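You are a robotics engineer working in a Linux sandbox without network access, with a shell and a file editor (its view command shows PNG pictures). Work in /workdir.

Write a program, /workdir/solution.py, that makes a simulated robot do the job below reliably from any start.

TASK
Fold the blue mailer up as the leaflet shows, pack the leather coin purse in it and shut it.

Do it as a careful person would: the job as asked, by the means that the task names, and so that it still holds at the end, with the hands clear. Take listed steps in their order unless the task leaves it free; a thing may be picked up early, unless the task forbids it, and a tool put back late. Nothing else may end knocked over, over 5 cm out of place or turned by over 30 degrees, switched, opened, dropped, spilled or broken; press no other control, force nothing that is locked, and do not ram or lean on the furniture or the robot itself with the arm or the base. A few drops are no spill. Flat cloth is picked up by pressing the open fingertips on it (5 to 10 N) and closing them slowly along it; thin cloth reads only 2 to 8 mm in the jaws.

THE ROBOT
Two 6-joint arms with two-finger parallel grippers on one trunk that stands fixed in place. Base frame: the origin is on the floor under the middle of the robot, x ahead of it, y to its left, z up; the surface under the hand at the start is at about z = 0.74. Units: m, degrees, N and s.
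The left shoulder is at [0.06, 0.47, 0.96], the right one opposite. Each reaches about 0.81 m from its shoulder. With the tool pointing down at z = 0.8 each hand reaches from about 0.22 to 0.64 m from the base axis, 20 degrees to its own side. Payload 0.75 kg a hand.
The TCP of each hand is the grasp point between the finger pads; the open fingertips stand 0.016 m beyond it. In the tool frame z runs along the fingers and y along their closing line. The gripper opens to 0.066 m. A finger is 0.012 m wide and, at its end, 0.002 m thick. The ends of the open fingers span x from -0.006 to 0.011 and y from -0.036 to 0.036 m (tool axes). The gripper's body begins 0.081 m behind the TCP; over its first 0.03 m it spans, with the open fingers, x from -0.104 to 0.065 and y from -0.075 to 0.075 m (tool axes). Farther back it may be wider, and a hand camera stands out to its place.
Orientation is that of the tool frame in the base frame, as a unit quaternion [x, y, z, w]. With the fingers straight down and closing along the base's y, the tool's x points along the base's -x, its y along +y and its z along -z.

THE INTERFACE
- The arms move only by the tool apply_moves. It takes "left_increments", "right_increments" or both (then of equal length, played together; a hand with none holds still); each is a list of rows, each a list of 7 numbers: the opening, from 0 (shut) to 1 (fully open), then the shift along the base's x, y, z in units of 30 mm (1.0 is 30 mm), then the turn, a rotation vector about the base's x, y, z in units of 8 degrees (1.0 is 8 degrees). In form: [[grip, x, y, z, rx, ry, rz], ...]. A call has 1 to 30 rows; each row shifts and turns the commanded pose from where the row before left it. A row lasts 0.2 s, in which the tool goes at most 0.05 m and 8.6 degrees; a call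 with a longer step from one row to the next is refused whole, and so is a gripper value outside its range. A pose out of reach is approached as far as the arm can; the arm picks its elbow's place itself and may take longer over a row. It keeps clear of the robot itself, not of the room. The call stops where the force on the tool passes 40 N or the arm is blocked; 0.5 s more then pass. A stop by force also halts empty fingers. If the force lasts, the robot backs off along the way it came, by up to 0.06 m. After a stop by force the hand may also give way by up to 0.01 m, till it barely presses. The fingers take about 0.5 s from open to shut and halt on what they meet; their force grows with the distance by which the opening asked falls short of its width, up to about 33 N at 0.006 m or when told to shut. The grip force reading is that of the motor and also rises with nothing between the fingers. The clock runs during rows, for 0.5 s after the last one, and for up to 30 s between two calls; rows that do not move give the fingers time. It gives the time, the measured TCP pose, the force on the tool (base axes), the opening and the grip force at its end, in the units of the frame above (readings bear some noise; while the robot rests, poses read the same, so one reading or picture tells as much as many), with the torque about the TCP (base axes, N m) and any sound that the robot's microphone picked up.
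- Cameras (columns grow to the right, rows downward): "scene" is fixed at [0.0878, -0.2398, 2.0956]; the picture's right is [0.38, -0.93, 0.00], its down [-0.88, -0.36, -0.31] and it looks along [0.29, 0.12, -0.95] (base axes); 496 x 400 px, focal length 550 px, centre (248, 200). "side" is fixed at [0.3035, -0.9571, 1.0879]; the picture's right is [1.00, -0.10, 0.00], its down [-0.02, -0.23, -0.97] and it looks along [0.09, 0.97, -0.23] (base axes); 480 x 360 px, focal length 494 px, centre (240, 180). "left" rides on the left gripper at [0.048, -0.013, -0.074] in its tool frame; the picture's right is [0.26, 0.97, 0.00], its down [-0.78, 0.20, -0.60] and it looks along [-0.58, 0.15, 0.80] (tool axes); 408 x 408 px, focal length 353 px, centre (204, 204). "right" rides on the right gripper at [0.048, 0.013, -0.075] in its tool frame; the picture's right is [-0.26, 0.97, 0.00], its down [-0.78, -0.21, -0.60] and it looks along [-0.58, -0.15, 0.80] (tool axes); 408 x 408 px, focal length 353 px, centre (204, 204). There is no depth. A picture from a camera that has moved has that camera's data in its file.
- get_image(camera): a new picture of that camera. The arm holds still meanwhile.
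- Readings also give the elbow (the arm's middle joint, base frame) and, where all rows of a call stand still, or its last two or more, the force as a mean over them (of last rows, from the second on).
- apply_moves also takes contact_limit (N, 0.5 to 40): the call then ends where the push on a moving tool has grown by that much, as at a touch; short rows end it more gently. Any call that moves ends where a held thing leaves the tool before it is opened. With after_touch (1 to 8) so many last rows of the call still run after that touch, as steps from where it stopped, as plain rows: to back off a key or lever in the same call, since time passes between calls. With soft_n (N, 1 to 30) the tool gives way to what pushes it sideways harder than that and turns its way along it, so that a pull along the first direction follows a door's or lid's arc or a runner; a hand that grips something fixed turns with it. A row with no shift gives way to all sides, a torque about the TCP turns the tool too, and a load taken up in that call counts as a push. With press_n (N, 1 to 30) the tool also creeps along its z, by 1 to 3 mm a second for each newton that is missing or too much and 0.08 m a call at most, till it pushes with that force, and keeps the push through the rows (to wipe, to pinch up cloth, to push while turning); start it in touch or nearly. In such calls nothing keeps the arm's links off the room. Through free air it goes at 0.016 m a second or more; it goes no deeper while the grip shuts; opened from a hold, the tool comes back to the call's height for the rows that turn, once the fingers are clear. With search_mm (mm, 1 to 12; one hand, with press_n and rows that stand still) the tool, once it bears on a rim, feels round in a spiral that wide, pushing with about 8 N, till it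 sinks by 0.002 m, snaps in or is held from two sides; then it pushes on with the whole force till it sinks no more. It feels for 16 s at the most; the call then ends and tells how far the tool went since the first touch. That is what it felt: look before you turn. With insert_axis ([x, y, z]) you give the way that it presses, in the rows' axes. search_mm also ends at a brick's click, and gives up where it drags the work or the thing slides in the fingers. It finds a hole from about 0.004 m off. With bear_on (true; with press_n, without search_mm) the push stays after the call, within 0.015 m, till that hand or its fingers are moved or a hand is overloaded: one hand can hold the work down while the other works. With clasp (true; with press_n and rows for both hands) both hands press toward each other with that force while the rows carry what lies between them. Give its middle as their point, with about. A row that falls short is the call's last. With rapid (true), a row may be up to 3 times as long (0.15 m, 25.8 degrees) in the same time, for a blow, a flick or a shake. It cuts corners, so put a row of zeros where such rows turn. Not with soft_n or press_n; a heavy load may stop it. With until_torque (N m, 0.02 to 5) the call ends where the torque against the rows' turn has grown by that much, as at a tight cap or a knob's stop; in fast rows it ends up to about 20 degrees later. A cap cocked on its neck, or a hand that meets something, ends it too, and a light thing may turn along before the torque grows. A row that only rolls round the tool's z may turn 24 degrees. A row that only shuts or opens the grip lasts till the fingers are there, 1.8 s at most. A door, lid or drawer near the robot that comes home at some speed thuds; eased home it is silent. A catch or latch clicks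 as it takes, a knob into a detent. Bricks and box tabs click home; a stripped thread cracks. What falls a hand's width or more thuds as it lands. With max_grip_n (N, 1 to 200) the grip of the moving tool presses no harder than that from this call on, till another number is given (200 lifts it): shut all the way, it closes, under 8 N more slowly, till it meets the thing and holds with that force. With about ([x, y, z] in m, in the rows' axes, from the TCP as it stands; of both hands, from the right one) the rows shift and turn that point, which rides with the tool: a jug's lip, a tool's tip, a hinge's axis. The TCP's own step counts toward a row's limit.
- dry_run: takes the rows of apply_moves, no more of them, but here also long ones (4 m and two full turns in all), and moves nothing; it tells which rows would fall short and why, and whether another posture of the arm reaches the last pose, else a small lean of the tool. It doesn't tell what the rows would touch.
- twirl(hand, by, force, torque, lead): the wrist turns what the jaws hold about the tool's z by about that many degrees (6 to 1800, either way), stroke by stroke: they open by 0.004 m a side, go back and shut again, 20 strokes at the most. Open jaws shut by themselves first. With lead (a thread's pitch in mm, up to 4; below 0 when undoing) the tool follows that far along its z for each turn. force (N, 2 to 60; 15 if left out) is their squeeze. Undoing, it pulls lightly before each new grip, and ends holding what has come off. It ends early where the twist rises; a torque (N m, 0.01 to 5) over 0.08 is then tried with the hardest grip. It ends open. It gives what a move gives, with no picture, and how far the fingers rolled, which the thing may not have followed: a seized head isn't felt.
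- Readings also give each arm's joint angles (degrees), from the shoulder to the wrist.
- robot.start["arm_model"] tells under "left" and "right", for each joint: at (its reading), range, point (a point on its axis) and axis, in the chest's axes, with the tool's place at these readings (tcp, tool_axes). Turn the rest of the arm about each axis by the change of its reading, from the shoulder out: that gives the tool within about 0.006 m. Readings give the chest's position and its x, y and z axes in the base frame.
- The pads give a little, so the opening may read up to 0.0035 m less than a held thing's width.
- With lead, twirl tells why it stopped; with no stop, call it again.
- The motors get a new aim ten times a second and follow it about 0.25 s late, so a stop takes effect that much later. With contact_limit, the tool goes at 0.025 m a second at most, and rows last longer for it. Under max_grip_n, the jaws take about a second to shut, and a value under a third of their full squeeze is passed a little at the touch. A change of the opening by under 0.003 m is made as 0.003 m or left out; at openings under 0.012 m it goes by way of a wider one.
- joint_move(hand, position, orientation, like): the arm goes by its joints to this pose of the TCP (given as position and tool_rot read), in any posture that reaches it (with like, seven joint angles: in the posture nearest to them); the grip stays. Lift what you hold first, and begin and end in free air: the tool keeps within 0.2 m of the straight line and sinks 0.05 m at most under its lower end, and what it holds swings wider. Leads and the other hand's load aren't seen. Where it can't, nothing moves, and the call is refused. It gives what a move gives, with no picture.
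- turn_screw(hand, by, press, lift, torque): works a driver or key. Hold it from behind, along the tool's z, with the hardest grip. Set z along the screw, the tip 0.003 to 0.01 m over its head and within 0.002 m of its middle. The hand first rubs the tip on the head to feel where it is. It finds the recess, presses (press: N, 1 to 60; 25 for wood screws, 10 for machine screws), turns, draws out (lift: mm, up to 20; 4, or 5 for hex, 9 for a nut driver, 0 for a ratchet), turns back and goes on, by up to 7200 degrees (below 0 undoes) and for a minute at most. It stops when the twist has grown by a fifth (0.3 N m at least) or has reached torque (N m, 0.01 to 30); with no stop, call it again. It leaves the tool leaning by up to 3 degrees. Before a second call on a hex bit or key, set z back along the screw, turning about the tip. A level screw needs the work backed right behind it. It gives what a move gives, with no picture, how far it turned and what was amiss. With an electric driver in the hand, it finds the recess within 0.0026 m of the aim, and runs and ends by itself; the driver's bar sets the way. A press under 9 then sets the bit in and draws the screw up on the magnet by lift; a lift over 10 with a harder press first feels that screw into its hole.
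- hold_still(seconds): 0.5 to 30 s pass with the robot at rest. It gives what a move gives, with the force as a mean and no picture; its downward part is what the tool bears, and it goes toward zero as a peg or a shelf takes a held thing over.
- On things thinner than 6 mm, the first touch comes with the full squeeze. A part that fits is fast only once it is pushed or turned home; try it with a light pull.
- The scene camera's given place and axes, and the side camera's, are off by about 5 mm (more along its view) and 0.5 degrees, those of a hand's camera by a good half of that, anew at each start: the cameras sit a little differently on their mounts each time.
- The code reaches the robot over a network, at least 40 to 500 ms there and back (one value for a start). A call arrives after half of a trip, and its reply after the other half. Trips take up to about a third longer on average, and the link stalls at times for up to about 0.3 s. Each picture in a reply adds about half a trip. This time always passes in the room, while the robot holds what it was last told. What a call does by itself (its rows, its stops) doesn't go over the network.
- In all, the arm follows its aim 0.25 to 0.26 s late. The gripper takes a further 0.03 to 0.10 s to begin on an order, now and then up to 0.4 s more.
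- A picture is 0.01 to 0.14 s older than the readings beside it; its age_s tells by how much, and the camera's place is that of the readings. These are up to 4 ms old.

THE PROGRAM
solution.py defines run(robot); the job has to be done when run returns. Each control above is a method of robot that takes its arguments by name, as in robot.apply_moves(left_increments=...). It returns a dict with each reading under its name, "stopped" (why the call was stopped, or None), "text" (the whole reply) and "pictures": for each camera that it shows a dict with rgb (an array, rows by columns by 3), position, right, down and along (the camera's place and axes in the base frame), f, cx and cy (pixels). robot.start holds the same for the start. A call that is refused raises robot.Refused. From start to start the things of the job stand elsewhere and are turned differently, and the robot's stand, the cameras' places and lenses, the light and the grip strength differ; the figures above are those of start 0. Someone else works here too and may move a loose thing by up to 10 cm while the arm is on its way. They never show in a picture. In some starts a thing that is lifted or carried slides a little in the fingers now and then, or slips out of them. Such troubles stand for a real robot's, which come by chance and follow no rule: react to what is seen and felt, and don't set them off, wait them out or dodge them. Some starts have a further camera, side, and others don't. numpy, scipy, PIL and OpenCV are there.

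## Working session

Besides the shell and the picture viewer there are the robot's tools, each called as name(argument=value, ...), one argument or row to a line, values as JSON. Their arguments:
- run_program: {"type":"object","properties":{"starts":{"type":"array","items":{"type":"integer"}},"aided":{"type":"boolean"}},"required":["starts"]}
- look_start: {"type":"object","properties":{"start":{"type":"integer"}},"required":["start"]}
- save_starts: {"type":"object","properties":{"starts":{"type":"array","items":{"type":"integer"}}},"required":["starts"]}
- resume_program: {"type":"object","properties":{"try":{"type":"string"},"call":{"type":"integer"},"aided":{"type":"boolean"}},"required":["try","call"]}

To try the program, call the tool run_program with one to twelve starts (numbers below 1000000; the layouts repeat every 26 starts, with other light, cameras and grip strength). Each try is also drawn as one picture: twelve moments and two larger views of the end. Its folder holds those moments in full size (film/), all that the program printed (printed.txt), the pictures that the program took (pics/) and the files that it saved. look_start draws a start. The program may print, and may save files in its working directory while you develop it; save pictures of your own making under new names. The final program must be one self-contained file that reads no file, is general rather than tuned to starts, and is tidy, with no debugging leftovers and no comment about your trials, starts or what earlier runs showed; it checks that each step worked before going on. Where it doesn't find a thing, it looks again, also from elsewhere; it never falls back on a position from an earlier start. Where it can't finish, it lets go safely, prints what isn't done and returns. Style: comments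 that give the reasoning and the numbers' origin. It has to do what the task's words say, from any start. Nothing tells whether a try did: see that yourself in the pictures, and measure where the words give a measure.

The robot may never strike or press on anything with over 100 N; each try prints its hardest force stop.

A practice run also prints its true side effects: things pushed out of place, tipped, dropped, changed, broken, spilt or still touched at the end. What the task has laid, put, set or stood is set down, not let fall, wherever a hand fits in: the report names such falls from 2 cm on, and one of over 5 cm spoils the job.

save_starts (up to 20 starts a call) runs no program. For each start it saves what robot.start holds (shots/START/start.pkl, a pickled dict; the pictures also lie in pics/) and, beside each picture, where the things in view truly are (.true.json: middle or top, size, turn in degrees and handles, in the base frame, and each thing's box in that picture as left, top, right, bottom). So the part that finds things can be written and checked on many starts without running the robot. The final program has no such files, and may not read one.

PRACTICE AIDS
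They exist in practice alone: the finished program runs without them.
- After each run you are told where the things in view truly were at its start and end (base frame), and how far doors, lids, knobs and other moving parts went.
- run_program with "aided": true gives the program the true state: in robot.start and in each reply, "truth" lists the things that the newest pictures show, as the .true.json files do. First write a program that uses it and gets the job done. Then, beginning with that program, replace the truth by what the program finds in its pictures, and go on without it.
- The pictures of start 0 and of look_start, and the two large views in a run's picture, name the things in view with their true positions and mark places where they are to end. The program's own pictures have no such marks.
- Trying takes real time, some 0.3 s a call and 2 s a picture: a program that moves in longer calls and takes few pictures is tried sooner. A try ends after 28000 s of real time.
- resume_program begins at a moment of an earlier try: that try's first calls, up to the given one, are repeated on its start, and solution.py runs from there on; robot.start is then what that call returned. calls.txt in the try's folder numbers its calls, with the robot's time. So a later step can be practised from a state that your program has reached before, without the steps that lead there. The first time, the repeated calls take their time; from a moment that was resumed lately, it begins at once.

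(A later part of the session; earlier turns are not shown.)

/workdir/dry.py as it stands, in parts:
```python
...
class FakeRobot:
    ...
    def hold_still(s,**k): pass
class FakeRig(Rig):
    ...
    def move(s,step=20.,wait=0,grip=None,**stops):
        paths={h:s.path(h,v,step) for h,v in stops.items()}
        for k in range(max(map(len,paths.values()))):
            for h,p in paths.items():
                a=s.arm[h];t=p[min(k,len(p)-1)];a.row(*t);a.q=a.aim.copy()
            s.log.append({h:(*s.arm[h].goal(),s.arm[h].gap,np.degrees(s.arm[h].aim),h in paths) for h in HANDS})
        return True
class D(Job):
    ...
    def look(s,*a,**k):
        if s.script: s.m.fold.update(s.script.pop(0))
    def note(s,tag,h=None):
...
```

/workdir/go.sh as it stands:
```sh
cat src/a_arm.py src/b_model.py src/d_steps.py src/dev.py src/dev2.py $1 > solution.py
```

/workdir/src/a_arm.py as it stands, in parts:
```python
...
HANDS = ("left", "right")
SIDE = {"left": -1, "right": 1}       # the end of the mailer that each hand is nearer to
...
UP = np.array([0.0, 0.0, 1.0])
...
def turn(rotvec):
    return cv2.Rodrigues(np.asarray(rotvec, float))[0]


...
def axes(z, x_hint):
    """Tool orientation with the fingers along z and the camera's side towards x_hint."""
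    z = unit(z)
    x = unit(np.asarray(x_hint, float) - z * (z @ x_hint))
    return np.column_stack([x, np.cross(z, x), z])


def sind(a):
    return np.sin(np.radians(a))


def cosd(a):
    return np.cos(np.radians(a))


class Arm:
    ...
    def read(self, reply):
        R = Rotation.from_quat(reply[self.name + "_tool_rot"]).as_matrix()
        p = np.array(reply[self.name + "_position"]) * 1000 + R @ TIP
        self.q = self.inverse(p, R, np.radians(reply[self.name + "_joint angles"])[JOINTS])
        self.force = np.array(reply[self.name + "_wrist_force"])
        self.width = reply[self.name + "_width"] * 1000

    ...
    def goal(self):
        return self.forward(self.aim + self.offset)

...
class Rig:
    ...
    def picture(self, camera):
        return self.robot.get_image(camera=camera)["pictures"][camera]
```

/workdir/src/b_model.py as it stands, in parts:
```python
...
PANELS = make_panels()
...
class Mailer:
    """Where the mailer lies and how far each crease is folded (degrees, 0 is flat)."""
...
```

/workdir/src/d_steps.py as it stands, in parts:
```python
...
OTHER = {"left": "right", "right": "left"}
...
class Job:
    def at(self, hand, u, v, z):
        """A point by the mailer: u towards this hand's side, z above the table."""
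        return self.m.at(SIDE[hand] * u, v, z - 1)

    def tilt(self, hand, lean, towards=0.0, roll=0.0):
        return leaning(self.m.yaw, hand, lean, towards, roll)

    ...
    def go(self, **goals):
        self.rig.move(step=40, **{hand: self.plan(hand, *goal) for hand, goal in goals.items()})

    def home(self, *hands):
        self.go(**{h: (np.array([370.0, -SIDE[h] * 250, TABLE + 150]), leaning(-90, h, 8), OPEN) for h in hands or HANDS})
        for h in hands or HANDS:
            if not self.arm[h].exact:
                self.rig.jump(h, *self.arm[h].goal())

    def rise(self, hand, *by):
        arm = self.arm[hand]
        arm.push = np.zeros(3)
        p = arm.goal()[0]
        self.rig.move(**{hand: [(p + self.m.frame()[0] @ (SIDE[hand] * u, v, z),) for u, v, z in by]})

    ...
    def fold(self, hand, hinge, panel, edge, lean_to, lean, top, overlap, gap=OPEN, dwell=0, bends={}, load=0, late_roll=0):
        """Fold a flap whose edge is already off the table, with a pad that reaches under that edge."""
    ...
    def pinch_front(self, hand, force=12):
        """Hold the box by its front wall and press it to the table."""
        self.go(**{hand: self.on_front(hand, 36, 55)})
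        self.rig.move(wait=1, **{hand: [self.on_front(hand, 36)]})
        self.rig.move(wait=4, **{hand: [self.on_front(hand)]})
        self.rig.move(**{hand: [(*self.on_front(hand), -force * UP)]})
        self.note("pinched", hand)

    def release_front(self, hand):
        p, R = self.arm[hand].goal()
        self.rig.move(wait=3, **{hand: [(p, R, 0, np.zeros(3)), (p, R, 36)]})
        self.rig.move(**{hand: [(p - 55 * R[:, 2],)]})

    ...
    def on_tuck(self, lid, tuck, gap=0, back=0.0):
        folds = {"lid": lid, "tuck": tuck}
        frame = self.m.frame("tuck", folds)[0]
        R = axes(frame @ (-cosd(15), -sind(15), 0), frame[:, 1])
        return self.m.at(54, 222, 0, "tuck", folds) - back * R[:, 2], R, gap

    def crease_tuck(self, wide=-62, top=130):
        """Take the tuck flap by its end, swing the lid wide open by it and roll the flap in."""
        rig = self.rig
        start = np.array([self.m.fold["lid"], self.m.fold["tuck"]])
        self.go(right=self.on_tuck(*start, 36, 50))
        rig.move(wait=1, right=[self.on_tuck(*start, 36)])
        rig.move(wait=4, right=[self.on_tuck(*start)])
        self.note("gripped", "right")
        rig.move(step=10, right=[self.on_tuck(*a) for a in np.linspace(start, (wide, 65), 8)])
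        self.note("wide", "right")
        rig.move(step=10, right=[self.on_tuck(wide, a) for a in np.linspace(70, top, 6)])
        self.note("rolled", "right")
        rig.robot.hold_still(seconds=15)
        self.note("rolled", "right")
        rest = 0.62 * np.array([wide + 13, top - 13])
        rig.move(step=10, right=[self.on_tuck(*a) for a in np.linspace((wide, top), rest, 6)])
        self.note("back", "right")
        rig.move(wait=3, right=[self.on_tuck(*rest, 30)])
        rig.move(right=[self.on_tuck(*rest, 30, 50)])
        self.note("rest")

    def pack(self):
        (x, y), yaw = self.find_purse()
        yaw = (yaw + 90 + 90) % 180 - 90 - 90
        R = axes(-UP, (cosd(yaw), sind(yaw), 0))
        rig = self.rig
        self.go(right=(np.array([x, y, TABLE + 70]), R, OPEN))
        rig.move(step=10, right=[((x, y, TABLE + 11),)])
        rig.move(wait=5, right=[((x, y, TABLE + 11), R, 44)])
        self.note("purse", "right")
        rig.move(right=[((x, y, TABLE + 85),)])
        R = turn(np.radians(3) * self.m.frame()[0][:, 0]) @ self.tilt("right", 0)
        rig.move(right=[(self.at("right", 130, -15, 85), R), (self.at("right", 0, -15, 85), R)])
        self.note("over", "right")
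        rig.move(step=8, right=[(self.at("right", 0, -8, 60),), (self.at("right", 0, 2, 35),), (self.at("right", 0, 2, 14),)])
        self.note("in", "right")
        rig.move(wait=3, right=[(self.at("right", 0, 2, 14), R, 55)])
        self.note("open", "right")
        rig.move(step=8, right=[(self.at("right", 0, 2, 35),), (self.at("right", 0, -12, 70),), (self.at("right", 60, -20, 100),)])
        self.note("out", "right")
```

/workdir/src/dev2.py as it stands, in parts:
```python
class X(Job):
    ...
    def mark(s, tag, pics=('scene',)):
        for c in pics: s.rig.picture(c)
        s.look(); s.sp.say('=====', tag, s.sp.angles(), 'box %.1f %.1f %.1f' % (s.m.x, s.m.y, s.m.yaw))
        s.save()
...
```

View /workdir/v/a.png

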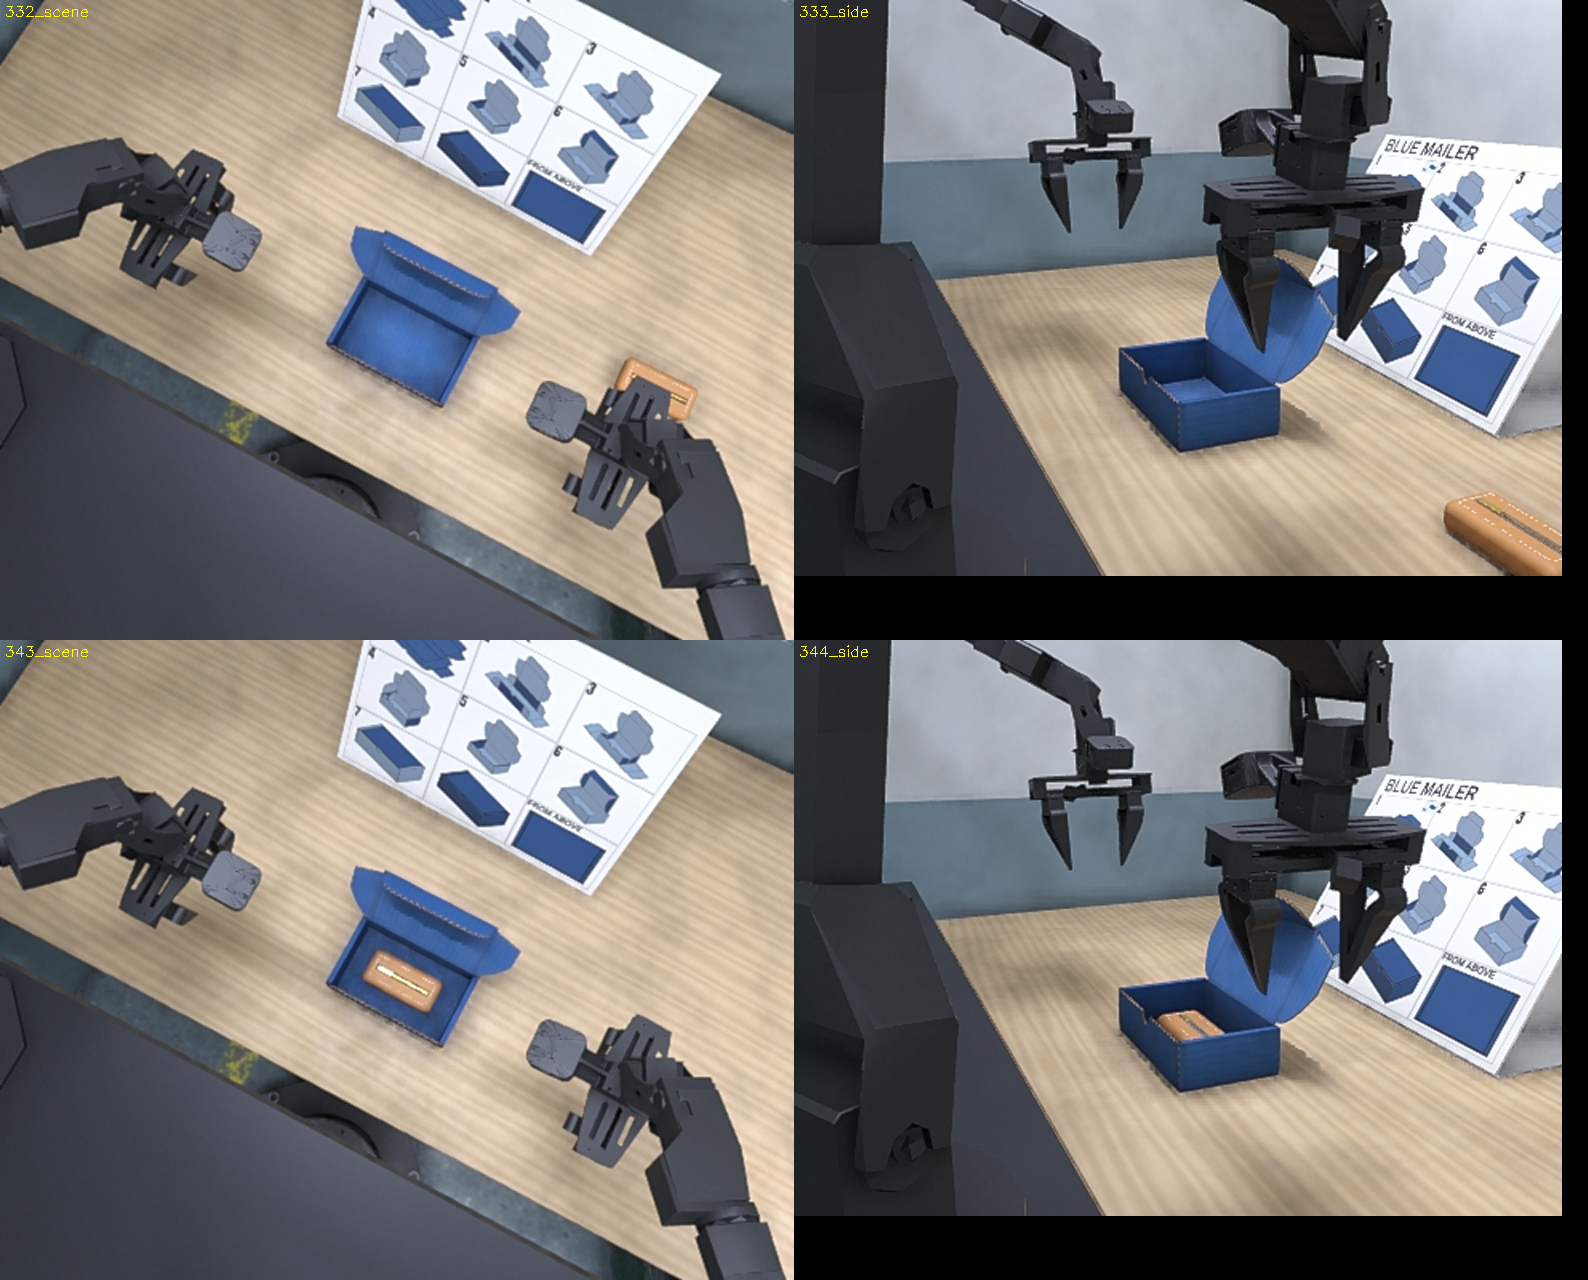

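```bash
cd /workdir && cat >> src/d_steps.py <<'E'

    def sweep(self, hand, panel, heights, leans, top=150):
        """One finger sweeps a flap round. From square on the other finger backs its wall up and the jaws
        squeeze the flap towards it."""
        m, rig, s = self.m, self.rig, SIDE[hand]
        wall, (crease, _), _, _ = PANELS[panel]
        up = PANELS[wall][2][1]
        def stop(angle, off=0.0):
            radius, v, lean = (np.interp(angle, (70, 150), ends) for ends in ((27, 20), heights, leans))
            folds = {panel: angle, wall: np.interp(angle, (60, 95), (m.fold[wall], min(90, m.fold[wall] + 5)))}
            frame = m.frame(wall, folds)[0]
            pad = m.at(crease + s * radius, up * v, -1 - off, panel, folds) + 3 * s * sind(min(angle, 90)) * frame[:, 0]
            gap = 44 if angle < 88 else max(12, 2.2 + radius * sind(angle) + np.interp(angle, (112, 135), (8, 0)))
            return pad - gap / 2 * frame[:, 2], axes(frame @ (-s * sind(lean), -up * cosd(lean), 0), s * frame[:, 0]), gap
        rest = m.fold[panel]
        first, R, gap = stop(rest, 18 * cosd(min(rest, 60)))
        self.go(**{hand: (first - 25 * R[:, 2], R, gap)})
        rig.move(step=8, **{hand: [(first,)] + [stop(a) for a in np.arange(rest, 86, 10)]})
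        self.note("swept", hand)
        rig.move(step=8, wait=1, **{hand: [stop(a) for a in (90, 90, 105, 120, 135, top)]})
        self.note("squeezed", hand)
        rig.robot.hold_still(seconds=10)
        self.note("squeezed", hand)
        rig.move(**{hand: [stop(a) for a in (135, 120, 105, 90, 87)] + [stop(85, 12)]})
        p, R = self.arm[hand].goal()
        rig.move(**{hand: [(p - 30 * R[:, 2],)]})
        self.note("rest")

    def wing(self, hand):
        self.pinch_front(OTHER[hand])
        self.look()
        self.sweep(hand, hand + " wing", (158, 160), (62, 68))
        self.release_front(OTHER[hand])

    def hold_rim(self, force=16):
        R = self.tilt("left", 27)
        self.go(left=(self.at("left", 88, -28, 68), R, 0))
        self.rig.move(step=4, left=[(self.at("left", 88, -28, 49),)])
        self.rig.move(left=[(self.at("left", 88, -28, 49), R, 0, -force * UP)])
        self.note("rim", "left")

    def shut(self):
        m, rig = self.m, self.rig
        B = m.frame()[0]
        def stop(lid, roll, gap, off=0.0, down=0.0):
            """The rear fingertip lies on the lid, 24 mm behind the tuck's crease."""
            R = turn(np.radians(roll) * B[:, 0]) @ self.tilt("right", 38)
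            slope = max(lid, roll)
            rear = m.at(25, 198.4, -1 - off, "lid", {"lid": lid}) + 24 * B @ (0, sind(slope), -cosd(slope))
            across = B @ (0, cosd(roll), sind(roll))
            return rear + 3 * np.cross(B[:, 0], across) - gap / 2 * across, R, gap, -down * UP
        def corner(lid, tuck):
            half = (180 - tuck) / 2
            return stop(lid, lid - half, 48 * sind(half) + 2 * cosd(half))
        rest = m.fold["lid"]
        first = stop(rest, 0, 62, 8)
        self.go(right=(first[0] - 45 * first[1][:, 2], *first[1:3]))
        rig.move(right=[first])
        for part in ((rest, 20), (25, 35), (40, 45), (50, 55)):
            rig.move(step=8, right=[stop(a, 0, 62) for a in np.linspace(*part, 4)])
            self.note("pushed", "right")
        rig.move(step=8, wait=2, right=[corner(55, a) for a in (65, 65, 80, 95, 112)])
        self.note("cornered", "right")
        rig.move(step=4, right=[corner(a, 112) for a in (60, 64, 68, 73)])
        self.note("entered", "right")
        rig.move(step=5, right=[stop(73, 30, 45), stop(76, 10, 50), stop(83, 5, 50), stop(90, 0, 50)])
        self.note("down", "right")
        rig.move(wait=5, right=[stop(90, 0, 50, 0, 12)])
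        self.note("pressed", "right")
        rig.move(step=5, wait=2, right=[stop(90, 0, 50, 30)])
        self.note("off", "right")
E
cat > t5.py <<'E'
exec(open('dry.py').read())
j=D(Mailer(395,0,-90));j.m.fold.update(back=90,front=90,lid=-28,tuck=70)
for h in HANDS:
    for n in ('front ear','back ear','outer','top','inner'): j.m.fold[h+' '+n]=90
j.bent={'swept':[{'right wing':85},{'left wing':85}],'squeezed':[{'right wing':150,'lid':-23}]*2+[{'left wing':150,'lid':-23}]*2,'pushed':[{'lid':a} for a in (20,35,45,55)],'cornered':[dict(lid=55,tuck=112)],'entered':[dict(lid=73,tuck=112)],'down':[dict(lid=90,tuck=90)],'pressed':[dict(lid=90,tuck=90)],'off':[dict(lid=90,tuck=90)]}
j.wing('right');j.m.fold['right wing']=85;j.home();j.note('home')
j.wing('left');j.m.fold['left wing']=85;j.home();j.note('home')
j.hold_rim();j.shut()
E
python3 t5.py
```

```text
pinched   hh167 | l q4 15..90 q5 30..55 q6 -125..-67 w413
       l f-/front:-1 f+/left inner:5 f+/left top:5 f+/left front ear:8 f+/left outer:9
swept     hh108 | r q4 15..76 q5 59..75 q6 -96..-65 w532
       l f-/front:-1 f+/left inner:5 f+/left top:5 f+/left front ear:8 f+/left outer:9
       r f+/right wing:2
squeezed  hh93 | r q4 78..84 q5 65..65 q6 -102..-98 w490
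       l f-/front:-1 f+/left inner:5 f+/left top:5 f+/left front ear:8 f+/left outer:9
       r f-/lid:0 f+/right wing:1
rest      hh94 | r q4 75..83 q5 65..70 q6 -101..-97 w492
       l f-/front:-1 f+/left inner:5 f+/left top:5 f+/left front ear:8 f+/left outer:9
home      hh127 | l q4 8..90 q5 30..57 q6 -125..-62 w413 | r q4 8..68 q5 57..68 q6 -94..-62 w475
pinched   hh167 | r q4 15..90 q5 30..55 q6 -125..-67 w413
       r f+/front:-1 f-/right inner:5 f-/right top:5 f+/right front ear:8 f+/right outer:9
swept     hh108 | l q4 15..76 q5 59..75 q6 -96..-65 w532
       l f-/left wing:2
       r f+/front:-1 f-/right inner:5 f-/right top:5 f+/right front ear:8 f+/right outer:9
squeezed  hh93 | l q4 78..84 q5 65..65 q6 -102..-98 w490
       l f+/lid:0 f+/left wing:1
       r f+/front:-1 f-/right inner:5 f-/right top:5 f+/right front ear:8 f+/right outer:9
rest      hh94 | l q4 75..83 q5 65..70 q6 -101..-97 w492
       r f+/front:-1 f-/right inner:5 f-/right top:5 f+/right front ear:8 f+/right outer:9
home      hh127 | l q4 8..68 q5 57..68 q6 -94..-62 w475 | r q4 8..90 q5 30..57 q6 -125..-62 w413
rim       hh178 | l q4 11..37 q5 33..55 q6 -76..-63 w424
       l f-/left outer:-0 f-/left top:-0 f-/left inner:2 f+/left front ear:4 rail/left wing:11
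pushed    hh49 | r q4 12..44 q5 40..57 q6 -76..-64 w524
       l f-/left outer:-0 f-/left top:-0 f-/left inner:2 f+/left front ear:4 f+/left wing:5
       r f-/lid:1 f-/tuck:9
pushed    hh53 | r q4 45..47 q5 37..39 q6 -78..-77 w460
       l f-/left outer:-0 f-/left top:-0 f-/left inner:2 f+/left wing:4 f+/left front ear:4
       r f-/lid:1 f+/tuck:6
pushed    hh49 | r q4 48..49 q5 35..36 q6 -80..-79 w448
       l f-/left outer:-0 f-/left top:-0 f-/left inner:2 f+/left wing:3 f+/left front ear:4
       r f-/lid:1 f+/tuck:5
pushed    hh42 | r q4 50..51 q5 33..34 q6 -82..-81 w440
       l f-/left outer:-0 f-/left top:-0 f-/left inner:2 f+/left wing:2 f+/left front ear:4
       r f-/lid:1 f+/tuck:8
cornered  hh42 | r q4 50..67 q5 10..37 q6 -109..-80 w449
       l f-/left outer:-0 f-/left top:-0 f-/left inner:2 f+/left wing:2 f+/left front ear:4
       r f+/tuck:0 f-/lid:1
entered   hh39 | r q4 83..199 q5 5..19 q6 -246..-126 w405
       l f-/left outer:-0 f-/left top:-0 f-/left inner:2 f+/left wing:4 f+/left front ear:4
       r f+/tuck:0 f-/lid:1 f+/front:4
down      hh29 | r q4 61..192 q5 7..28 q6 -237..-93 w430
       l f-/left outer:-0 f-/left top:-0 f-/left inner:2 f+/left front ear:4 f+/left wing:5
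       r f-/lid:1
pressed   hh29 | r q4 61..61 q5 28..28 q6 -93..-93 w430
       l f-/left outer:-0 f-/left top:-0 f-/left inner:2 f+/left front ear:4 f+/left wing:5
       r f-/lid:1
off       hh29 | r q4 54..59 q5 29..31 q6 -92..-86 w431
       l f-/left outer:-0 f-/left top:-0 f-/left inner:2 f+/left front ear:4 f+/left wing:5
```

```bash
cd /workdir && sed -i 's/self.tilt("right", 38)/self.tilt("right", 60)/; s/R = self.tilt("left", 27)/R = self.tilt("left", 29)/; s/rear + 3 \* np.cross/rear + 4 * np.cross/' src/d_steps.py && python3 t5.py | tail -28 | grep -v ' l f'
cat > e24.py <<'E'
RESUME=('052_start20',288)
def steps(j):
    j.rig.picture('scene');j.look();j.look()
    j.wing('right');j.home();j.mark('wing r')
    j.wing('left');j.home();j.mark('wing l',('scene','side'))
    j.hold_rim();j.look();j.shut();j.rise('left',(10,0,25));j.home();j.mark('shut',('scene','side'))
E
sh go.sh e24.py
```

```text
rim       hh183 | l q4 12..42 q5 32..55 q6 -81..-64 w420
pushed    hh64 | r q4 14..91 q5 43..57 q6 -124..-67 w492
       r f-/lid:1 f-/right wing:9 f-/tuck:9
pushed    hh69 | r q4 93..96 q5 42..42 q6 -129..-126 w423
       r f-/lid:1 f+/tuck:6 f-/right wing:10
pushed    hh71 | r q4 97..99 q5 42..42 q6 -132..-131 w410
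       r f-/lid:1 f+/tuck:5 f-/right wing:11
pushed    hh78 | r q4 101..102 q5 42..42 q6 -136..-134 w404
       r f-/lid:1 f+/tuck:8 f-/right wing:12
cornered  hh78 | r q4 98..125 q5 37..43 q6 -173..-130 w412
       r f+/tuck:0 f-/lid:1 f-/right wing:10
entered   hh77 | r q4 129..152 q5 38..45 q6 -211..-179 w384
       r f+/tuck:0 f-/lid:1 f+/front:1 f-/right wing:10
down      hh78 | r q4 110..148 q5 40..43 q6 -204..-146 w400
       r f-/lid:1
pressed   hh86 | r q4 110..110 q5 43..43 q6 -146..-146 w400
       r f-/lid:1
off       hh88 | r q4 106..110 q5 42..43 q6 -145..-140 w399
```

resume_program(
  try="052_start20",
  call=288,
  aided=true,
)

```text
start 20: the program ran to its end; ended at 785 s after 43 calls; force stops 0; side effects: pk mailer lid is still touched; pk mailer flap is still touched; pk mailer left side is still touched; pk mailer left roll is still touched; pk mailer left dust is still touched; picture: runs/053_start20/film.png
truly, at the start (base frame, m): blue mailer middle [0.383, 0.064, 0.741], turned -94.0 degrees; leather coin purse middle [0.456, -0.198, 0.752], turned 50.0 degrees; blue mailer inside top [0.387, 0.063, 0.742], turned -94.0 degrees; blue mailer left outer wall middle [0.391, 0.174, 0.741], turned to -0.0 degrees (shut 90.0, open 0.0); blue mailer left wall top middle [0.393, 0.201, 0.741], turned to -0.0 degrees (shut 90.0, open 0.0); blue mailer left inner wall middle [0.395, 0.226, 0.741], turned to 0.0 degrees (shut 90.0, open 0.0); blue mailer left front ear middle [0.318, 0.175, 0.741], turned to -0.0 degrees (shut 90.0, open 0.0); blue mailer left back ear middle [0.464, 0.164, 0.741], turned to 0.0 degrees (shut 90.0, open 0.0); blue mailer front wall middle [0.309, 0.069, 0.741], turned to 0.0 degrees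 (shut 90.0, open 0.0); blue mailer back wall middle [0.458, 0.058, 0.741], turned to -0.0 degrees (shut 90.0, open 0.0); blue mailer left lid wing middle [0.54, 0.146, 0.741], turned to 0.0 degrees (shut 90.0, open 0.0); blue mailer lid middle [0.531, 0.052, 0.741], turned to -0.0 degrees (shut 90.0, open 0.0); blue mailer right outer wall middle [0.375, -0.047, 0.741], turned to -0.0 degrees (shut 90.0, open 0.0); blue mailer right front ear middle [0.302, -0.037, 0.741], turned to -0.0 degrees (shut 90.0, open 0.0); blue mailer right back ear middle [0.448, -0.048, 0.741], turned to 0.0 degrees (shut 90.0, open 0.0); blue mailer right inner wall middle [0.371, -0.099, 0.741], turned to 0.0 degrees (shut 90.0, open 0.0)
truly, at the end (base frame, m): blue mailer middle [0.389, -0.005, 0.741], turned -95.0 degrees; leather coin purse middle [0.394, -0.003, 0.754], turned 86.0 degrees; blue mailer inside top [0.393, -0.005, 0.742], turned -95.0 degrees; blue mailer left wall top middle [0.396, 0.079, 0.789], turned to 92.6 degrees (shut 90.0, open 0.0); blue mailer tuck flap middle [0.362, -0.003, 0.834], turned to 125.0 degrees (shut 90.0, open 0.0); blue mailer left front ear middle [0.367, 0.082, 0.764], turned to 89.4 degrees (shut 90.0, open 0.0); blue mailer left outer wall middle [0.397, 0.082, 0.765], turned to 89.4 degrees (shut 90.0, open 0.0); blue mailer left inner wall middle [0.396, 0.076, 0.765], turned to 86.5 degrees (shut 90.0, open 0.0); blue mailer left lid wing middle [0.415, 0.083, 0.831], turned to -38.9 degrees (shut 90.0, open 0.0); blue mailer lid middle [0.401, -0.006, 0.821], turned to 47.6 degrees (shut 90.0, open 0.0); blue mailer right lid wing middle [0.392, -0.1, 0.823], turned to -0.4 degrees (shut 90.0, open 0.0); blue mailer left back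 ear middle [0.425, 0.076, 0.763], turned to 89.4 degrees (shut 90.0, open 0.0); blue mailer right wall top middle [0.381, -0.089, 0.789], turned to 94.7 degrees (shut 90.0, open 0.0); blue mailer right inner wall middle [0.382, -0.086, 0.765], turned to 84.4 degrees (shut 90.0, open 0.0); blue mailer front wall middle [0.338, -0.001, 0.765], turned to 90.0 degrees (shut 90.0, open 0.0); blue mailer right front ear middle [0.352, -0.086, 0.764], turned to 89.4 degrees (shut 90.0, open 0.0)
truly, parts that move: blue mailer left outer wall turns from 90 (shut) to 0 (open) degrees: -0 at the start, -0 to 90.5 on the way, 89.4 at the end; blue mailer left wall top turns from 90 (shut) to 0 (open) degrees: -0 at the start, -0 to 92.7 on the way, 92.6 at the end; blue mailer left inner wall turns from 90 (shut) to 0 (open) degrees: 0 at the start, 0 to 86.6 on the way, 86.5 at the end; blue mailer left front ear turns from 90 (shut) to 0 (open) degrees: -0 at the start, -0 to 90 on the way, 89.4 at the end; blue mailer left back ear turns from 90 (shut) to 0 (open) degrees: 0 at the start, 0 to 90 on the way, 89.4 at the end; blue mailer front wall turns from 90 (shut) to 0 (open) degrees: 0 at the start, 0 to 91.6 on the way, 90 at the end; blue mailer back wall turns from 90 (shut) to 0 (open) degrees: -0 at the start, -0 to 91.6 on the way, 90.7 at the end; blue mailer left lid wing turns from 90 (shut) to 0 (open) degrees: 0 at the start, -39 to 14.5 on the way, -38.9 at the end
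```

```bash
cd /workdir && sed -i 's/$/ | sed -E "s,(back|front|[LR][BF]E|[LR][IOT])=(8[4-9]|9[0-6])\\?? ,,g"/' o.sh; cat o.sh; sh o.sh; ls runs/$(ls runs | tail -1)/pics
```

```text
cat $(ls -d /workdir/runs/* | tail -1)/out.txt | sed -E "s,(back|front|[LR][BF]E|[LR][IOT])=(8[4-9]|9[0-6])\?? ,,g"
293 pinched l at [-30.1 -53.4  27.9] err [ 0.9 -2.2 -1.1] F [-8. -8. 17.] w1.9 lid=-28 tuck=70? | 395 -3 -90.6 
295 swept r at [ 90.   75.3 101.5] err [ 3.8  1.8 -2.3] F [-4. 16. -8.] w43.7 lid=-9 RW=14 tuck=70? | 394 -3 -90.7 2
296 squeezed r at [ 64.2  71.7 107.7] err [1.  1.  0.9] F [ 6. -9.  4.] w12.6 lid=-5 RW=9 tuck=70 | 394 -3 -90.8 2
297 squeezed r at [ 64.2  71.7 107.7] err [1.  1.  0.9] F [ 6. -9.  4.] w12.6 lid=-5 RW=9 tuck=70 | 394 -3 -91.0 2
299 rest  lid=-10 RW=2 tuck=70? | 395 -4 -91.1 1
303 ===== wing r lid=-10? RW=2 tuck=70 box 396.2 -3.6 -91.5
307 pinched r at [ 31.5 -49.9  28.4] err [ 0.5  1.3 -0.6] F [ 4. -3. 14.] w1.9 lid=-11 RW=2 tuck=70? | 396 -3 -91.5 
309 swept l at [-87.1  57.7 109.6] err [-1.5  3.3  1.6] F [ 4. 14. -7.] w43.7 LW=14 lid=11 RW=2? tuck=70? | 395 -3 -91.3 2
310 squeezed l at [-62.9  52.5 108.1] err [ 0.3  1.4 -1.8] F [ -6. -10.   4.] w12.6 LW=10 lid=15 RW=2? tuck=70 | 396 -3 -91.3 1
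311 squeezed l at [-62.9  52.5 108.1] err [ 0.3  1.4 -1.8] F [ -6. -10.   4.] w12.6 LW=10 lid=15 RW=2? tuck=70 | 396 -2 -91.1 1
313 rest  LW=4 lid=4 tuck=70? | 395 -1 -90.3 1
318 ===== wing l LW=4 lid=3? tuck=70 box 395.4 -2.1 -90.3
321 rim l at [-87.5 -29.4  49.2] err [ 0.5 -1.4  0.2] F [ 6.  7. 24.] w0.0 LW=4 lid=4 tuck=70 | 396 -3 -90.4 
324 pushed r at [ 27.   -4.9 121.7] err [ 2.   1.8 -1.8] F [-7. 12. -8.] w62.2 LW=4 lid=20 tuck=70 | 396 -3 -90.4 
325 pushed r at [ 26.4 -20.4 114.1] err [ 1.4  3.9 -0.2] F [-7. 11. -7.] w62.2 LW=4 lid=33 tuck=70 | 395 -3 -90.6 
326 pushed r at [ 26.3 -25.9 110. ] err [1.3 8.4 4.3] F [0. 7. 8.] w62.2 LW=-4 lid=37 tuck=70 | 395 -3 -90.7 
327 pushed r at [ 26.  -30.2 106. ] err [ 1.  12.6 10.5] F [ 1.  6. 12.] w62.2 LW=-27 lid=42 tuck=70 | 395 -3 -91.1 
328 cornered r at [ 23.9 -24.6  95.5] err [-1.1  2.   5.3] F [-5.  7. -5.] w27.4 LW=-39 lid=48 tuck=125 | 389 -5 -95.1 
329 TEXT ['right hand out of reach, approached as far as the arm can: row 1 (row 1: joint 6 at its end (1 is at the shoulder); short by 0.012 m and 1.0 degrees)']
329 FAILED the right hand could not reach
347_side.json
347_side.png
348_scene.json
348_scene.png
362_scene.json
362_scene.png
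376_scene.json
376_scene.png
377_side.json
377_side.png
389_scene.json
389_scene.png
390_side.json
390_side.png
```

```bash
cd /workdir && python3 - <<'E'
s=open('src/d_steps.py').read()
a=s.index('    def crease_tuck(');b=s.index('    def pack(')
s=s[:a]+'''    def crease_tuck(self, top=130):
        """Take the tuck flap by its end and roll it in."""
        rig, lid, rest = self.rig, self.m.fold["lid"], self.m.fold["tuck"]
        self.go(right=self.on_tuck(lid, rest, 36, 50))
        rig.move(wait=1, right=[self.on_tuck(lid, rest, 36)])
        rig.move(wait=4, right=[self.on_tuck(lid, rest)])
        self.note("gripped", "right")
        rig.move(step=10, right=[self.on_tuck(0, a) for a in np.arange(rest + 7, top + 3, 7)])
        rig.robot.hold_still(seconds=15)
        self.note("rolled", "right")
        rest = 0.6 * (top - 13)
        rig.move(step=10, right=[self.on_tuck(0, a) for a in np.linspace(top, rest, 9)])
        rig.move(wait=3, right=[self.on_tuck(0, rest, 20)])
        rig.move(right=[self.on_tuck(0, rest, 20, 55)])
        self.note("rest")

'''+s[b:]
a=s.index('    def sweep(');b=s.index('    def hold_rim(')
s=s[:a]+'''    def sweep(self, hand, panel, radius, heights, leans, give, swing=0, top=150):
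        """One finger sweeps a flap round. From square on the other finger backs its wall up and the jaws
        squeeze the flap towards it."""
        m, rig, s = self.m, self.rig, SIDE[hand]
        wall, (crease, _), _, _ = PANELS[panel]
        up, rest = PANELS[wall][2][1], m.fold[panel]
        def stop(angle, off=0.0, swung=0.0):
            r, v, lean = (np.interp(angle, (70, 150), ends) for ends in ((radius, 20), heights, leans))
            folds = {panel: angle, wall: min(90, m.fold[wall] + swung + np.interp(angle, (0, 15, 60, 95), give))}
            frame = m.frame(wall, folds)[0]
            pad = m.at(crease + s * r, up * v, -1 - off, panel, folds) + 3 * s * sind(min(angle, 90)) * frame[:, 0]
            gap = 44 if angle < 88 else max(12, 2.2 + r * sind(angle) + np.interp(angle, (112, 135), (8, 0)))
            return pad - gap / 2 * frame[:, 2], axes(frame @ (-s * sind(lean), -up * cosd(lean), 0), s * frame[:, 0]), gap
        first, R, gap = stop(rest, 18 * cosd(min(rest, 60)))
        self.go(**{hand: (first - 25 * R[:, 2], R, gap)})
        rig.move(step=8, **{hand: [(first,)] + [stop(a) for a in np.arange(rest, 46, 10)]})
        self.note("half", hand)
        rig.move(step=8, **{hand: [stop(a) for a in np.arange(55, 86, 10)]})
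        self.note("swept", hand)
        rig.move(step=8, wait=1, **{hand: [stop(a) for a in (90, 90, 105, 120, 135, top)]})
        self.note("squeezed", hand)
        back = 0.6 * (swing + 13) if swing else 0
        if swing:
            rig.move(step=8, **{hand: [stop(top, 0, a) for a in np.linspace(0, swing, 9)]})
        rig.robot.hold_still(seconds=12)
        self.note("squeezed", hand)
        if swing:
            rig.move(step=8, **{hand: [stop(top, 0, a) for a in np.linspace(swing, back, 5)]})
        rig.move(**{hand: [stop(a, 0, back) for a in (135, 120, 105, 90, 87)] + [stop(85, 12, back)]})
        p, R = self.arm[hand].goal()
        rig.move(**{hand: [(p - 30 * R[:, 2],)]})
        self.note("rest")

    def wing(self, hand, swing=0):
        self.look()
        self.sweep(hand, hand + " wing", 29, (139, 160), (62, 68), (0, 9, 7, 3), swing)

'''+s[b:]
a=s.index('    def shut(')
s=s[:a]+'''    def shut(self):
        m, rig = self.m, self.rig
        B = m.frame()[0]
        def jaws(rear, roll, gap, down=0.0):
            tip = turn(np.radians(roll) * B[:, 0])
            return rear + tip @ (4 * UP - gap / 2 * B[:, 1]), tip @ self.tilt("right", 58), gap, -down * UP
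        def push(lid, gap, off=0.0, down=0.0):
            """The rear fingertip lies on the lid, 22 mm behind the tuck's crease."""
            slope = max(lid, 0)
            return jaws(m.at(25, 198.4, -1 - off, "lid", {"lid": lid}) + 22 * B @ (0, sind(slope), -cosd(slope)), 0, gap, down)
        def corner(lid, tuck):
            """The front fingertip lies on the tuck flap, the rear one on the lid."""
            folds, roll = {"lid": lid, "tuck": tuck}, np.interp(tuck, (65, 112), (0, 15))
            front, across, normal = m.at(25, 219.4, -1, "tuck", folds), B @ (0, cosd(roll), sind(roll)), m.frame("lid", folds)[0][:, 2]
            gap = (m.at(25, 198.4, -1, "lid", folds) - front) @ normal / (across @ normal)
            return jaws(front + gap * across, roll, gap)
        rest = m.fold["lid"]
        first = push(rest, 62, 8)
        self.go(right=(first[0] - 45 * first[1][:, 2], *first[1:3]))
        rig.move(right=[first])
        for part in ((rest, 20), (25, 35), (40, 45), (50, 55)):
            rig.move(step=8, right=[push(a, 62) for a in np.linspace(*part, 4)])
            self.note("pushed", "right")
        rig.move(step=8, wait=2, right=[corner(55, a) for a in (65, 65, 80, 95, 112)])
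        self.note("cornered", "right")
        rig.move(step=4, right=[corner(a, 112) for a in (60, 64, 68, 73)])
        self.note("entered", "right")
        rig.move(step=5, right=[push(74, 45), push(78, 50), push(83, 50), push(90, 50)])
        self.note("down", "right")
        rig.move(wait=5, right=[push(90, 50, 0, 12)])
        self.note("pressed", "right")
        rig.move(step=5, wait=2, right=[push(90, 50, 30)])
        self.note("off", "right")
'''
open('src/d_steps.py','w').write(s)
E
cat > t5.py <<'E'
exec(open('dry.py').read())
j=D(Mailer(395,0,-90));j.m.fold.update(back=90,front=90)
for h in HANDS:
    for n in ('front ear','back ear','outer','top','inner'): j.m.fold[h+' '+n]=90
j.bent={'rolled':[dict(tuck=130)],'swept':[{'right wing':85,'lid':4},{'left wing':85,'lid':4}],'squeezed':[{'right wing':150,'lid':3}]*2+[{'left wing':150,'lid':3},{'left wing':150,'lid':-59}],'pushed':[{'lid':a} for a in (20,35,45,55)],'cornered':[dict(lid=55,tuck=112)],'entered':[dict(lid=73,tuck=112)],'down':[dict(lid=90,tuck=90)],'pressed':[dict(lid=90,tuck=90)],'off':[dict(lid=90,tuck=90)]}
j.pinch_front('left');j.crease_tuck();j.m.fold['tuck']=70
j.wing('right');j.m.fold['right wing']=85;j.release_front('left');j.home();j.note('home')
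j.pinch_front('right');j.wing('left',-62);j.m.fold['left wing']=85;j.m.fold['lid']=-28;j.release_front('right');j.home();j.note('home')
j.hold_rim();j.shut()
E
python3 t5.py | grep -v 'front ear'
cat > e25.py <<'E'
RESUME=('051_start20',256)
def steps(j):
    j.rig.picture('scene');j.look();j.look()
    j.pinch_front('left');j.look();j.crease_tuck()
    j.wing('right');j.release_front('left');j.home();j.mark('wing r')
    j.pinch_front('right');j.wing('left',-62);j.release_front('right');j.home();j.mark('wing l',('scene','side'))
    j.pack();j.home();j.mark('packed')
    j.hold_rim();j.look();j.shut();j.rise('left',(10,0,25));j.home();j.mark('shut',('scene','side'))
E
sh go.sh e25.py
```

```text
pinched   hh167 | l q4 15..90 q5 30..55 q6 -125..-67 w413
gripped   hh59 | r q4 11..99 q5 58..64 q6 -59..47 w446
       r f+/tuck:-1
rolled    hh60 | r q4 101..136 q5 56..82 q6 -108..38 w438
       r f-/right wing:-6 f-/tuck:-3 f-/lid:3
rest      hh66 | r q4 126..136 q5 63..83 q6 -112..-48 w415
half      hh97 | r q4 81..124 q5 50..68 q6 -144..-53 w468
swept     hh117 | r q4 94..95 q5 50..51 q6 -144..-139 w427
       r f+/right wing:1
squeezed  hh93 | r q4 94..98 q5 51..54 q6 -139..-138 w436
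       r f-/lid:0 f+/right wing:1
rest      hh97 | r q4 91..97 q5 51..54 q6 -140..-138 w434
home      hh137 | l q4 8..90 q5 30..57 q6 -125..-62 w413 | r q4 8..84 q5 54..57 q6 -133..-62 w408
pinched   hh167 | r q4 15..90 q5 30..55 q6 -125..-67 w413
half      hh129 | l q4 15..94 q5 50..57 q6 -144..-68 w468
swept     hh117 | l q4 94..95 q5 50..51 q6 -144..-139 w427
       l f-/left wing:1
squeezed  hh93 | l q4 94..98 q5 51..54 q6 -139..-138 w436
       l f+/lid:0 f+/left wing:1
squeezed  hh92 | l q4 81..98 q5 54..81 q6 -139..-61 w556
rest      hh94 | l q4 76..84 q5 66..81 q6 -99..-61 w556
       l f-/left wing:3
home      hh134 | l q4 8..69 q5 57..68 q6 -96..-62 w471 | r q4 8..90 q5 30..57 q6 -125..-62 w413
rim       hh183 | l q4 12..42 q5 32..55 q6 -81..-64 w420
pushed    hh61 | r q4 15..88 q5 41..57 q6 -120..-67 w494
       r f-/lid:0 f-/tuck:8 f-/right wing:9
pushed    hh66 | r q4 89..92 q5 40..41 q6 -125..-122 w425
       r f-/lid:0 f+/tuck:7 f-/right wing:11
pushed    hh69 | r q4 94..96 q5 40..40 q6 -129..-127 w412
       r f-/lid:0 f+/tuck:6 f-/right wing:12
pushed    hh76 | r q4 98..99 q5 40..40 q6 -132..-130 w405
       r f-/lid:1 f+/tuck:10
cornered  hh77 | r q4 97..114 q5 35..40 q6 -158..-130 w410
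       r f+/tuck:1 f-/lid:1 f-/right wing:11
entered   hh76 | r q4 115..119 q5 35..37 q6 -164..-159 w398
       r f-/lid:0 f+/tuck:0 f+/front:6
down      hh79 | r q4 104..116 q5 37..41 q6 -158..-138 w401
       r f-/lid:1
pressed   hh79 | r q4 108..108 q5 41..41 q6 -143..-143 w400
       r f-/lid:1
off       hh81 | r q4 104..108 q5 40..41 q6 -142..-137 w399
```

resume_program(
  try="051_start20",
  call=256,
  aided=true,
)

```text
start 20: the program ran to its end; ended at 783 s after 67 calls; force stops 1, the hardest at 40 N; side effects: none; picture: runs/054_start20/film.png
truly, at the start (base frame, m): blue mailer middle [0.383, 0.064, 0.741], turned -94.0 degrees; leather coin purse middle [0.456, -0.198, 0.752], turned 50.0 degrees; blue mailer inside top [0.387, 0.063, 0.742], turned -94.0 degrees; blue mailer left outer wall middle [0.391, 0.174, 0.741], turned to -0.0 degrees (shut 90.0, open 0.0); blue mailer left wall top middle [0.393, 0.201, 0.741], turned to -0.0 degrees (shut 90.0, open 0.0); blue mailer left inner wall middle [0.395, 0.226, 0.741], turned to 0.0 degrees (shut 90.0, open 0.0); blue mailer left front ear middle [0.318, 0.175, 0.741], turned to -0.0 degrees (shut 90.0, open 0.0); blue mailer left back ear middle [0.464, 0.164, 0.741], turned to 0.0 degrees (shut 90.0, open 0.0); blue mailer front wall middle [0.309, 0.069, 0.741], turned to 0.0 degrees (shut 90.0, open 0.0); blue mailer back wall middle [0.458, 0.058, 0.741], turned to -0.0 degrees (shut 90.0, open 0.0); blue mailer left lid wing middle [0.54, 0.146, 0.741], turned to 0.0 degrees (shut 90.0, open 0.0); blue mailer lid middle [0.531, 0.052, 0.741], turned to -0.0 degrees (shut 90.0, open 0.0); blue mailer right outer wall middle [0.375, -0.047, 0.741], turned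 to -0.0 degrees (shut 90.0, open 0.0); blue mailer right front ear middle [0.302, -0.037, 0.741], turned to -0.0 degrees (shut 90.0, open 0.0); blue mailer right back ear middle [0.448, -0.048, 0.741], turned to 0.0 degrees (shut 90.0, open 0.0); blue mailer right inner wall middle [0.371, -0.099, 0.741], turned to 0.0 degrees (shut 90.0, open 0.0)
truly, at the end (base frame, m): blue mailer middle [0.369, -0.004, 0.741], turned -103.0 degrees; leather coin purse middle [0.377, -0.003, 0.754], turned 78.0 degrees; blue mailer inside top [0.373, -0.005, 0.742], turned -103.0 degrees; blue mailer left wall top middle [0.388, 0.079, 0.788], turned to 95.4 degrees (shut 90.0, open 0.0); blue mailer left outer wall middle [0.388, 0.081, 0.765], turned to 89.5 degrees (shut 90.0, open 0.0); blue mailer left inner wall middle [0.387, 0.075, 0.765], turned to 83.7 degrees (shut 90.0, open 0.0); blue mailer right lid wing middle [0.377, -0.089, 0.837], turned to 75.1 degrees (shut 90.0, open 0.0); blue mailer lid middle [0.411, -0.013, 0.838], turned to 7.2 degrees (shut 90.0, open 0.0); blue mailer left front ear middle [0.359, 0.085, 0.764], turned to 89.4 degrees (shut 90.0, open 0.0); blue mailer left lid wing middle [0.412, 0.069, 0.837], turned to 77.8 degrees (shut 90.0, open 0.0); blue mailer tuck flap middle [0.384, -0.007, 0.89], turned to 74.0 degrees (shut 90.0, open 0.0); blue mailer right wall top middle [0.351, -0.086, 0.788], turned to 95.6 degrees (shut 90.0, open 0.0); blue mailer back wall middle [0.419, -0.015, 0.765], turned to 91.2 degrees (shut 90.0, open 0.0); blue mailer right inner wall middle [0.352, -0.083, 0.765], turned to 83.5 degrees (shut 90.0, open 0.0); blue mailer right back ear middle [0.379, -0.092, 0.763], turned to 89.4 degrees (shut 90.0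, open 0.0); blue mailer right outer wall middle [0.35, -0.089, 0.765], turned to 89.5 degrees (shut 90.0, open 0.0)
truly, parts that move: blue mailer left outer wall turns from 90 (shut) to 0 (open) degrees: -0 at the start, -0 to 90.4 on the way, 89.5 at the end; blue mailer left wall top turns from 90 (shut) to 0 (open) degrees: -0 at the start, -0 to 96.3 on the way, 95.4 at the end; blue mailer left inner wall turns from 90 (shut) to 0 (open) degrees: 0 at the start, 0 to 86.6 on the way, 83.7 at the end; blue mailer left front ear turns from 90 (shut) to 0 (open) degrees: -0 at the start, -0 to 90.1 on the way, 89.4 at the end; blue mailer left back ear turns from 90 (shut) to 0 (open) degrees: 0 at the start, 0 to 90.1 on the way, 89.4 at the end; blue mailer front wall turns from 90 (shut) to 0 (open) degrees: 0 at the start, 0 to 91.6 on the way, 89.7 at the end; blue mailer back wall turns from 90 (shut) to 0 (open) degrees: -0 at the start, -0 to 91.6 on the way, 91.2 at the end; blue mailer left lid wing turns from 90 (shut) to 0 (open) degrees: 0 at the start, 0 to 135.7 on the way, 77.8 at the end
```

```bash
cd /workdir && sh o.sh; ls runs/$(ls runs | tail -1)/pics
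```

```text
261 pinched l at [-28.8 -51.6  27.2] err [ 2.2 -0.4 -1.8] F [-0. -1. 14.] w1.9 | 396 -3 -90.5 1
265 gripped r at [ 53.3  52.7 172. ] err [-0.7  0.5  0.2] F [ 4. -3.  4.] w1.5 | 396 -3 -90.7 
267 rolled r at [ 53.4  31.  135.2] err [-0.6 -1.2  0.9] F [ 4. -8.  8.] w1.5 lid=2 RW=-10 tuck=124 | 396 -3 -90.3 
270 rest  tuck=68 | 396 -3 -90.3 
272 half r at [104.3  53.3  91.2] err [2.1 4.1 2.2] F [-3. 12. -7.] w44.0 lid=10 RW=24 tuck=68? | 395 -3 -90.6 3
273 swept r at [85.4 44.  91.4] err [ 1.9  2.3 -0.6] F [  8. -10.   5.] w44.4 lid=4 RW=77 tuck=68? | 395 -3 -90.6 3
274 squeezed r at [ 67.9  45.6 105.2] err [ 4.6  4.  -4. ] F [ 8. -8.  5.] w12.9 RW=126 tuck=68 | 399 -1 -89.0 4
275 squeezed r at [ 67.9  45.6 105.2] err [ 4.6  4.  -4. ] F [ 8. -8.  5.] w12.9 RW=127 tuck=68 | 399 0 -88.0 4
277 rest  RW=75 tuck=68? | 398 -0 -88.7 2
281 ===== wing r RW=75 tuck=68 box 398.5 -1.2 -89.0
285 pinched r at [ 31.2 -51.9  26.7] err [ 0.2 -0.7 -2.3] F [ 2. -2. 13.] w1.9 RW=76 tuck=68? | 396 3 -88.7 
287 half l at [-103.5   54.3   92.2] err [-1.7  5.   3.2] F [ 3. 14. -7.] w43.7 LW=25 lid=10? RW=77 tuck=68? | 395 3 -88.5 1
288 swept l at [-85.7  43.   88.8] err [-2.2  0.5 -3.4] F [-7. -9.  5.] w43.7 LW=81 lid=3 RW=77 tuck=68? | 395 3 -88.4 1
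289 squeezed l at [-68.1  45.7 104.9] err [-4.8  3.  -4.5] F [ -8. -11.   3.] w12.9 LW=127 RW=77? tuck=68 | 399 0 -91.0 4
291 squeezed l at [-62.5  99.9  86.3] err [ 0.8 -1.2  1.9] F [ -8. -18.   8.] w11.5 LW=132 lid=-46 RW=77? tuck=68 | 401 -1 -92.1 
294 rest  LW=78 lid=-21? RW=75 tuck=68? | 401 -2 -92.8 1
299 ===== wing l LW=78 lid=-23? RW=75 tuck=68 box 401.0 -2.8 -92.7
302 purse r at [331.  113.4   8.5] err [ 1.8 -0.3 -2.5] F [-1. -1.  8.] w45.9 LW=78 lid=-23? RW=75 tuck=68 | 401 -3 -92.7 
304 over r at [  1.2 -16.5  85.1] err [ 1.2 -1.5  0.1] F [ 19. -11.  -0.] w45.9 LW=78 lid=-22 RW=75 tuck=68 | 401 -3 -92.7 
305 in r at [-0.   1.8 12. ] err [-0.  -0.2 -2. ] F [-2.  2.  3.] w45.9 LW=78? lid=-22 RW=75? tuck=68? | 401 -3 -92.7 
306 open r at [ 0.5  2.1 11.1] err [ 0.5  0.1 -2.9] F [ 6. -3.  3.] w54.8 LW=78? lid=-22 RW=75? tuck=68? | 401 -3 -92.7 
307 out r at [ 58.8 -20.3  99.7] err [-1.2 -0.3 -0.3] F [-16.  10.  -3.] w54.8 LW=78 lid=-22 RW=75 tuck=64 | 403 -3 -93.1 
309 ===== packed LW=78 lid=-22? RW=75 tuck=64 box 402.5 -2.8 -93.0
312 rim l at [-87.1 -27.   50.1] err [0.9 1.  1.1] F [ 4.  5. 25.] w0.0 LW=78 lid=-22 RW=75? tuck=64 | 402 -3 -93.1 
315 pushed r at [ 25.1  -1.4 125.6] err [ 0.1  3.3 -0.4] F [-8. 11. -6.] w61.8 LW=78 lid=17 RW=75 tuck=64 | 402 -3 -93.2 
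316 pushed r at [ 26.1 -20.3 117.8] err [1.1 2.6 0.8] F [-8. 11. -6.] w62.2 LW=79 lid=31 RW=75 tuck=64 | 402 -3 -93.4 
317 pushed r at [ 26.6 -24.  117. ] err [1.6 9.5 8.6] F [-1.  5.  9.] w62.2 LW=79 lid=31 RW=74 tuck=64 | 400 -3 -94.8 
318 pushed r at [ 26.  -25.  115.2] err [ 1.  17.4 16.9] F [ 2. 10. 14.] w62.5 LI=83 LW=79 lid=32 RI=83 RW=74 tuck=64 | 400 -3 -94.9 
319 cornered r at [ 27.3  -7.9 114. ] err [ 2.3 15.9 20.8] F [-2. 11.  4.] w42.5 LI=83 LW=78 lid=21 RI=83 RW=73 tuck=98 | 395 -4 -98.1 
320 entered r at [24.6 -7.2 91.5] err [-0.4 18.1 25.5] F [15. -7. 22.] w41.1 LW=78 lid=30 RI=83 RW=74 tuck=121 | 394 -4 -98.8 
321 TEXT ['stopped in row 11 (right hand): the force on the tool passed its limit at 40 N (the readings are from after the stop); the commanded pose is now the measured one']
321 FAILED the move was stopped in row 11 (right hand): the force on the tool passed its limit at 40 N (the readings are from after the stop); the commanded pose is now the measured one
312_side.json
312_side.png
313_scene.json
313_scene.png
339_scene.json
339_scene.png
357_scene.json
357_scene.png
358_side.json
358_side.png
368_scene.json
368_scene.png
381_scene.json
381_scene.png
382_side.json
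382_side.png
```

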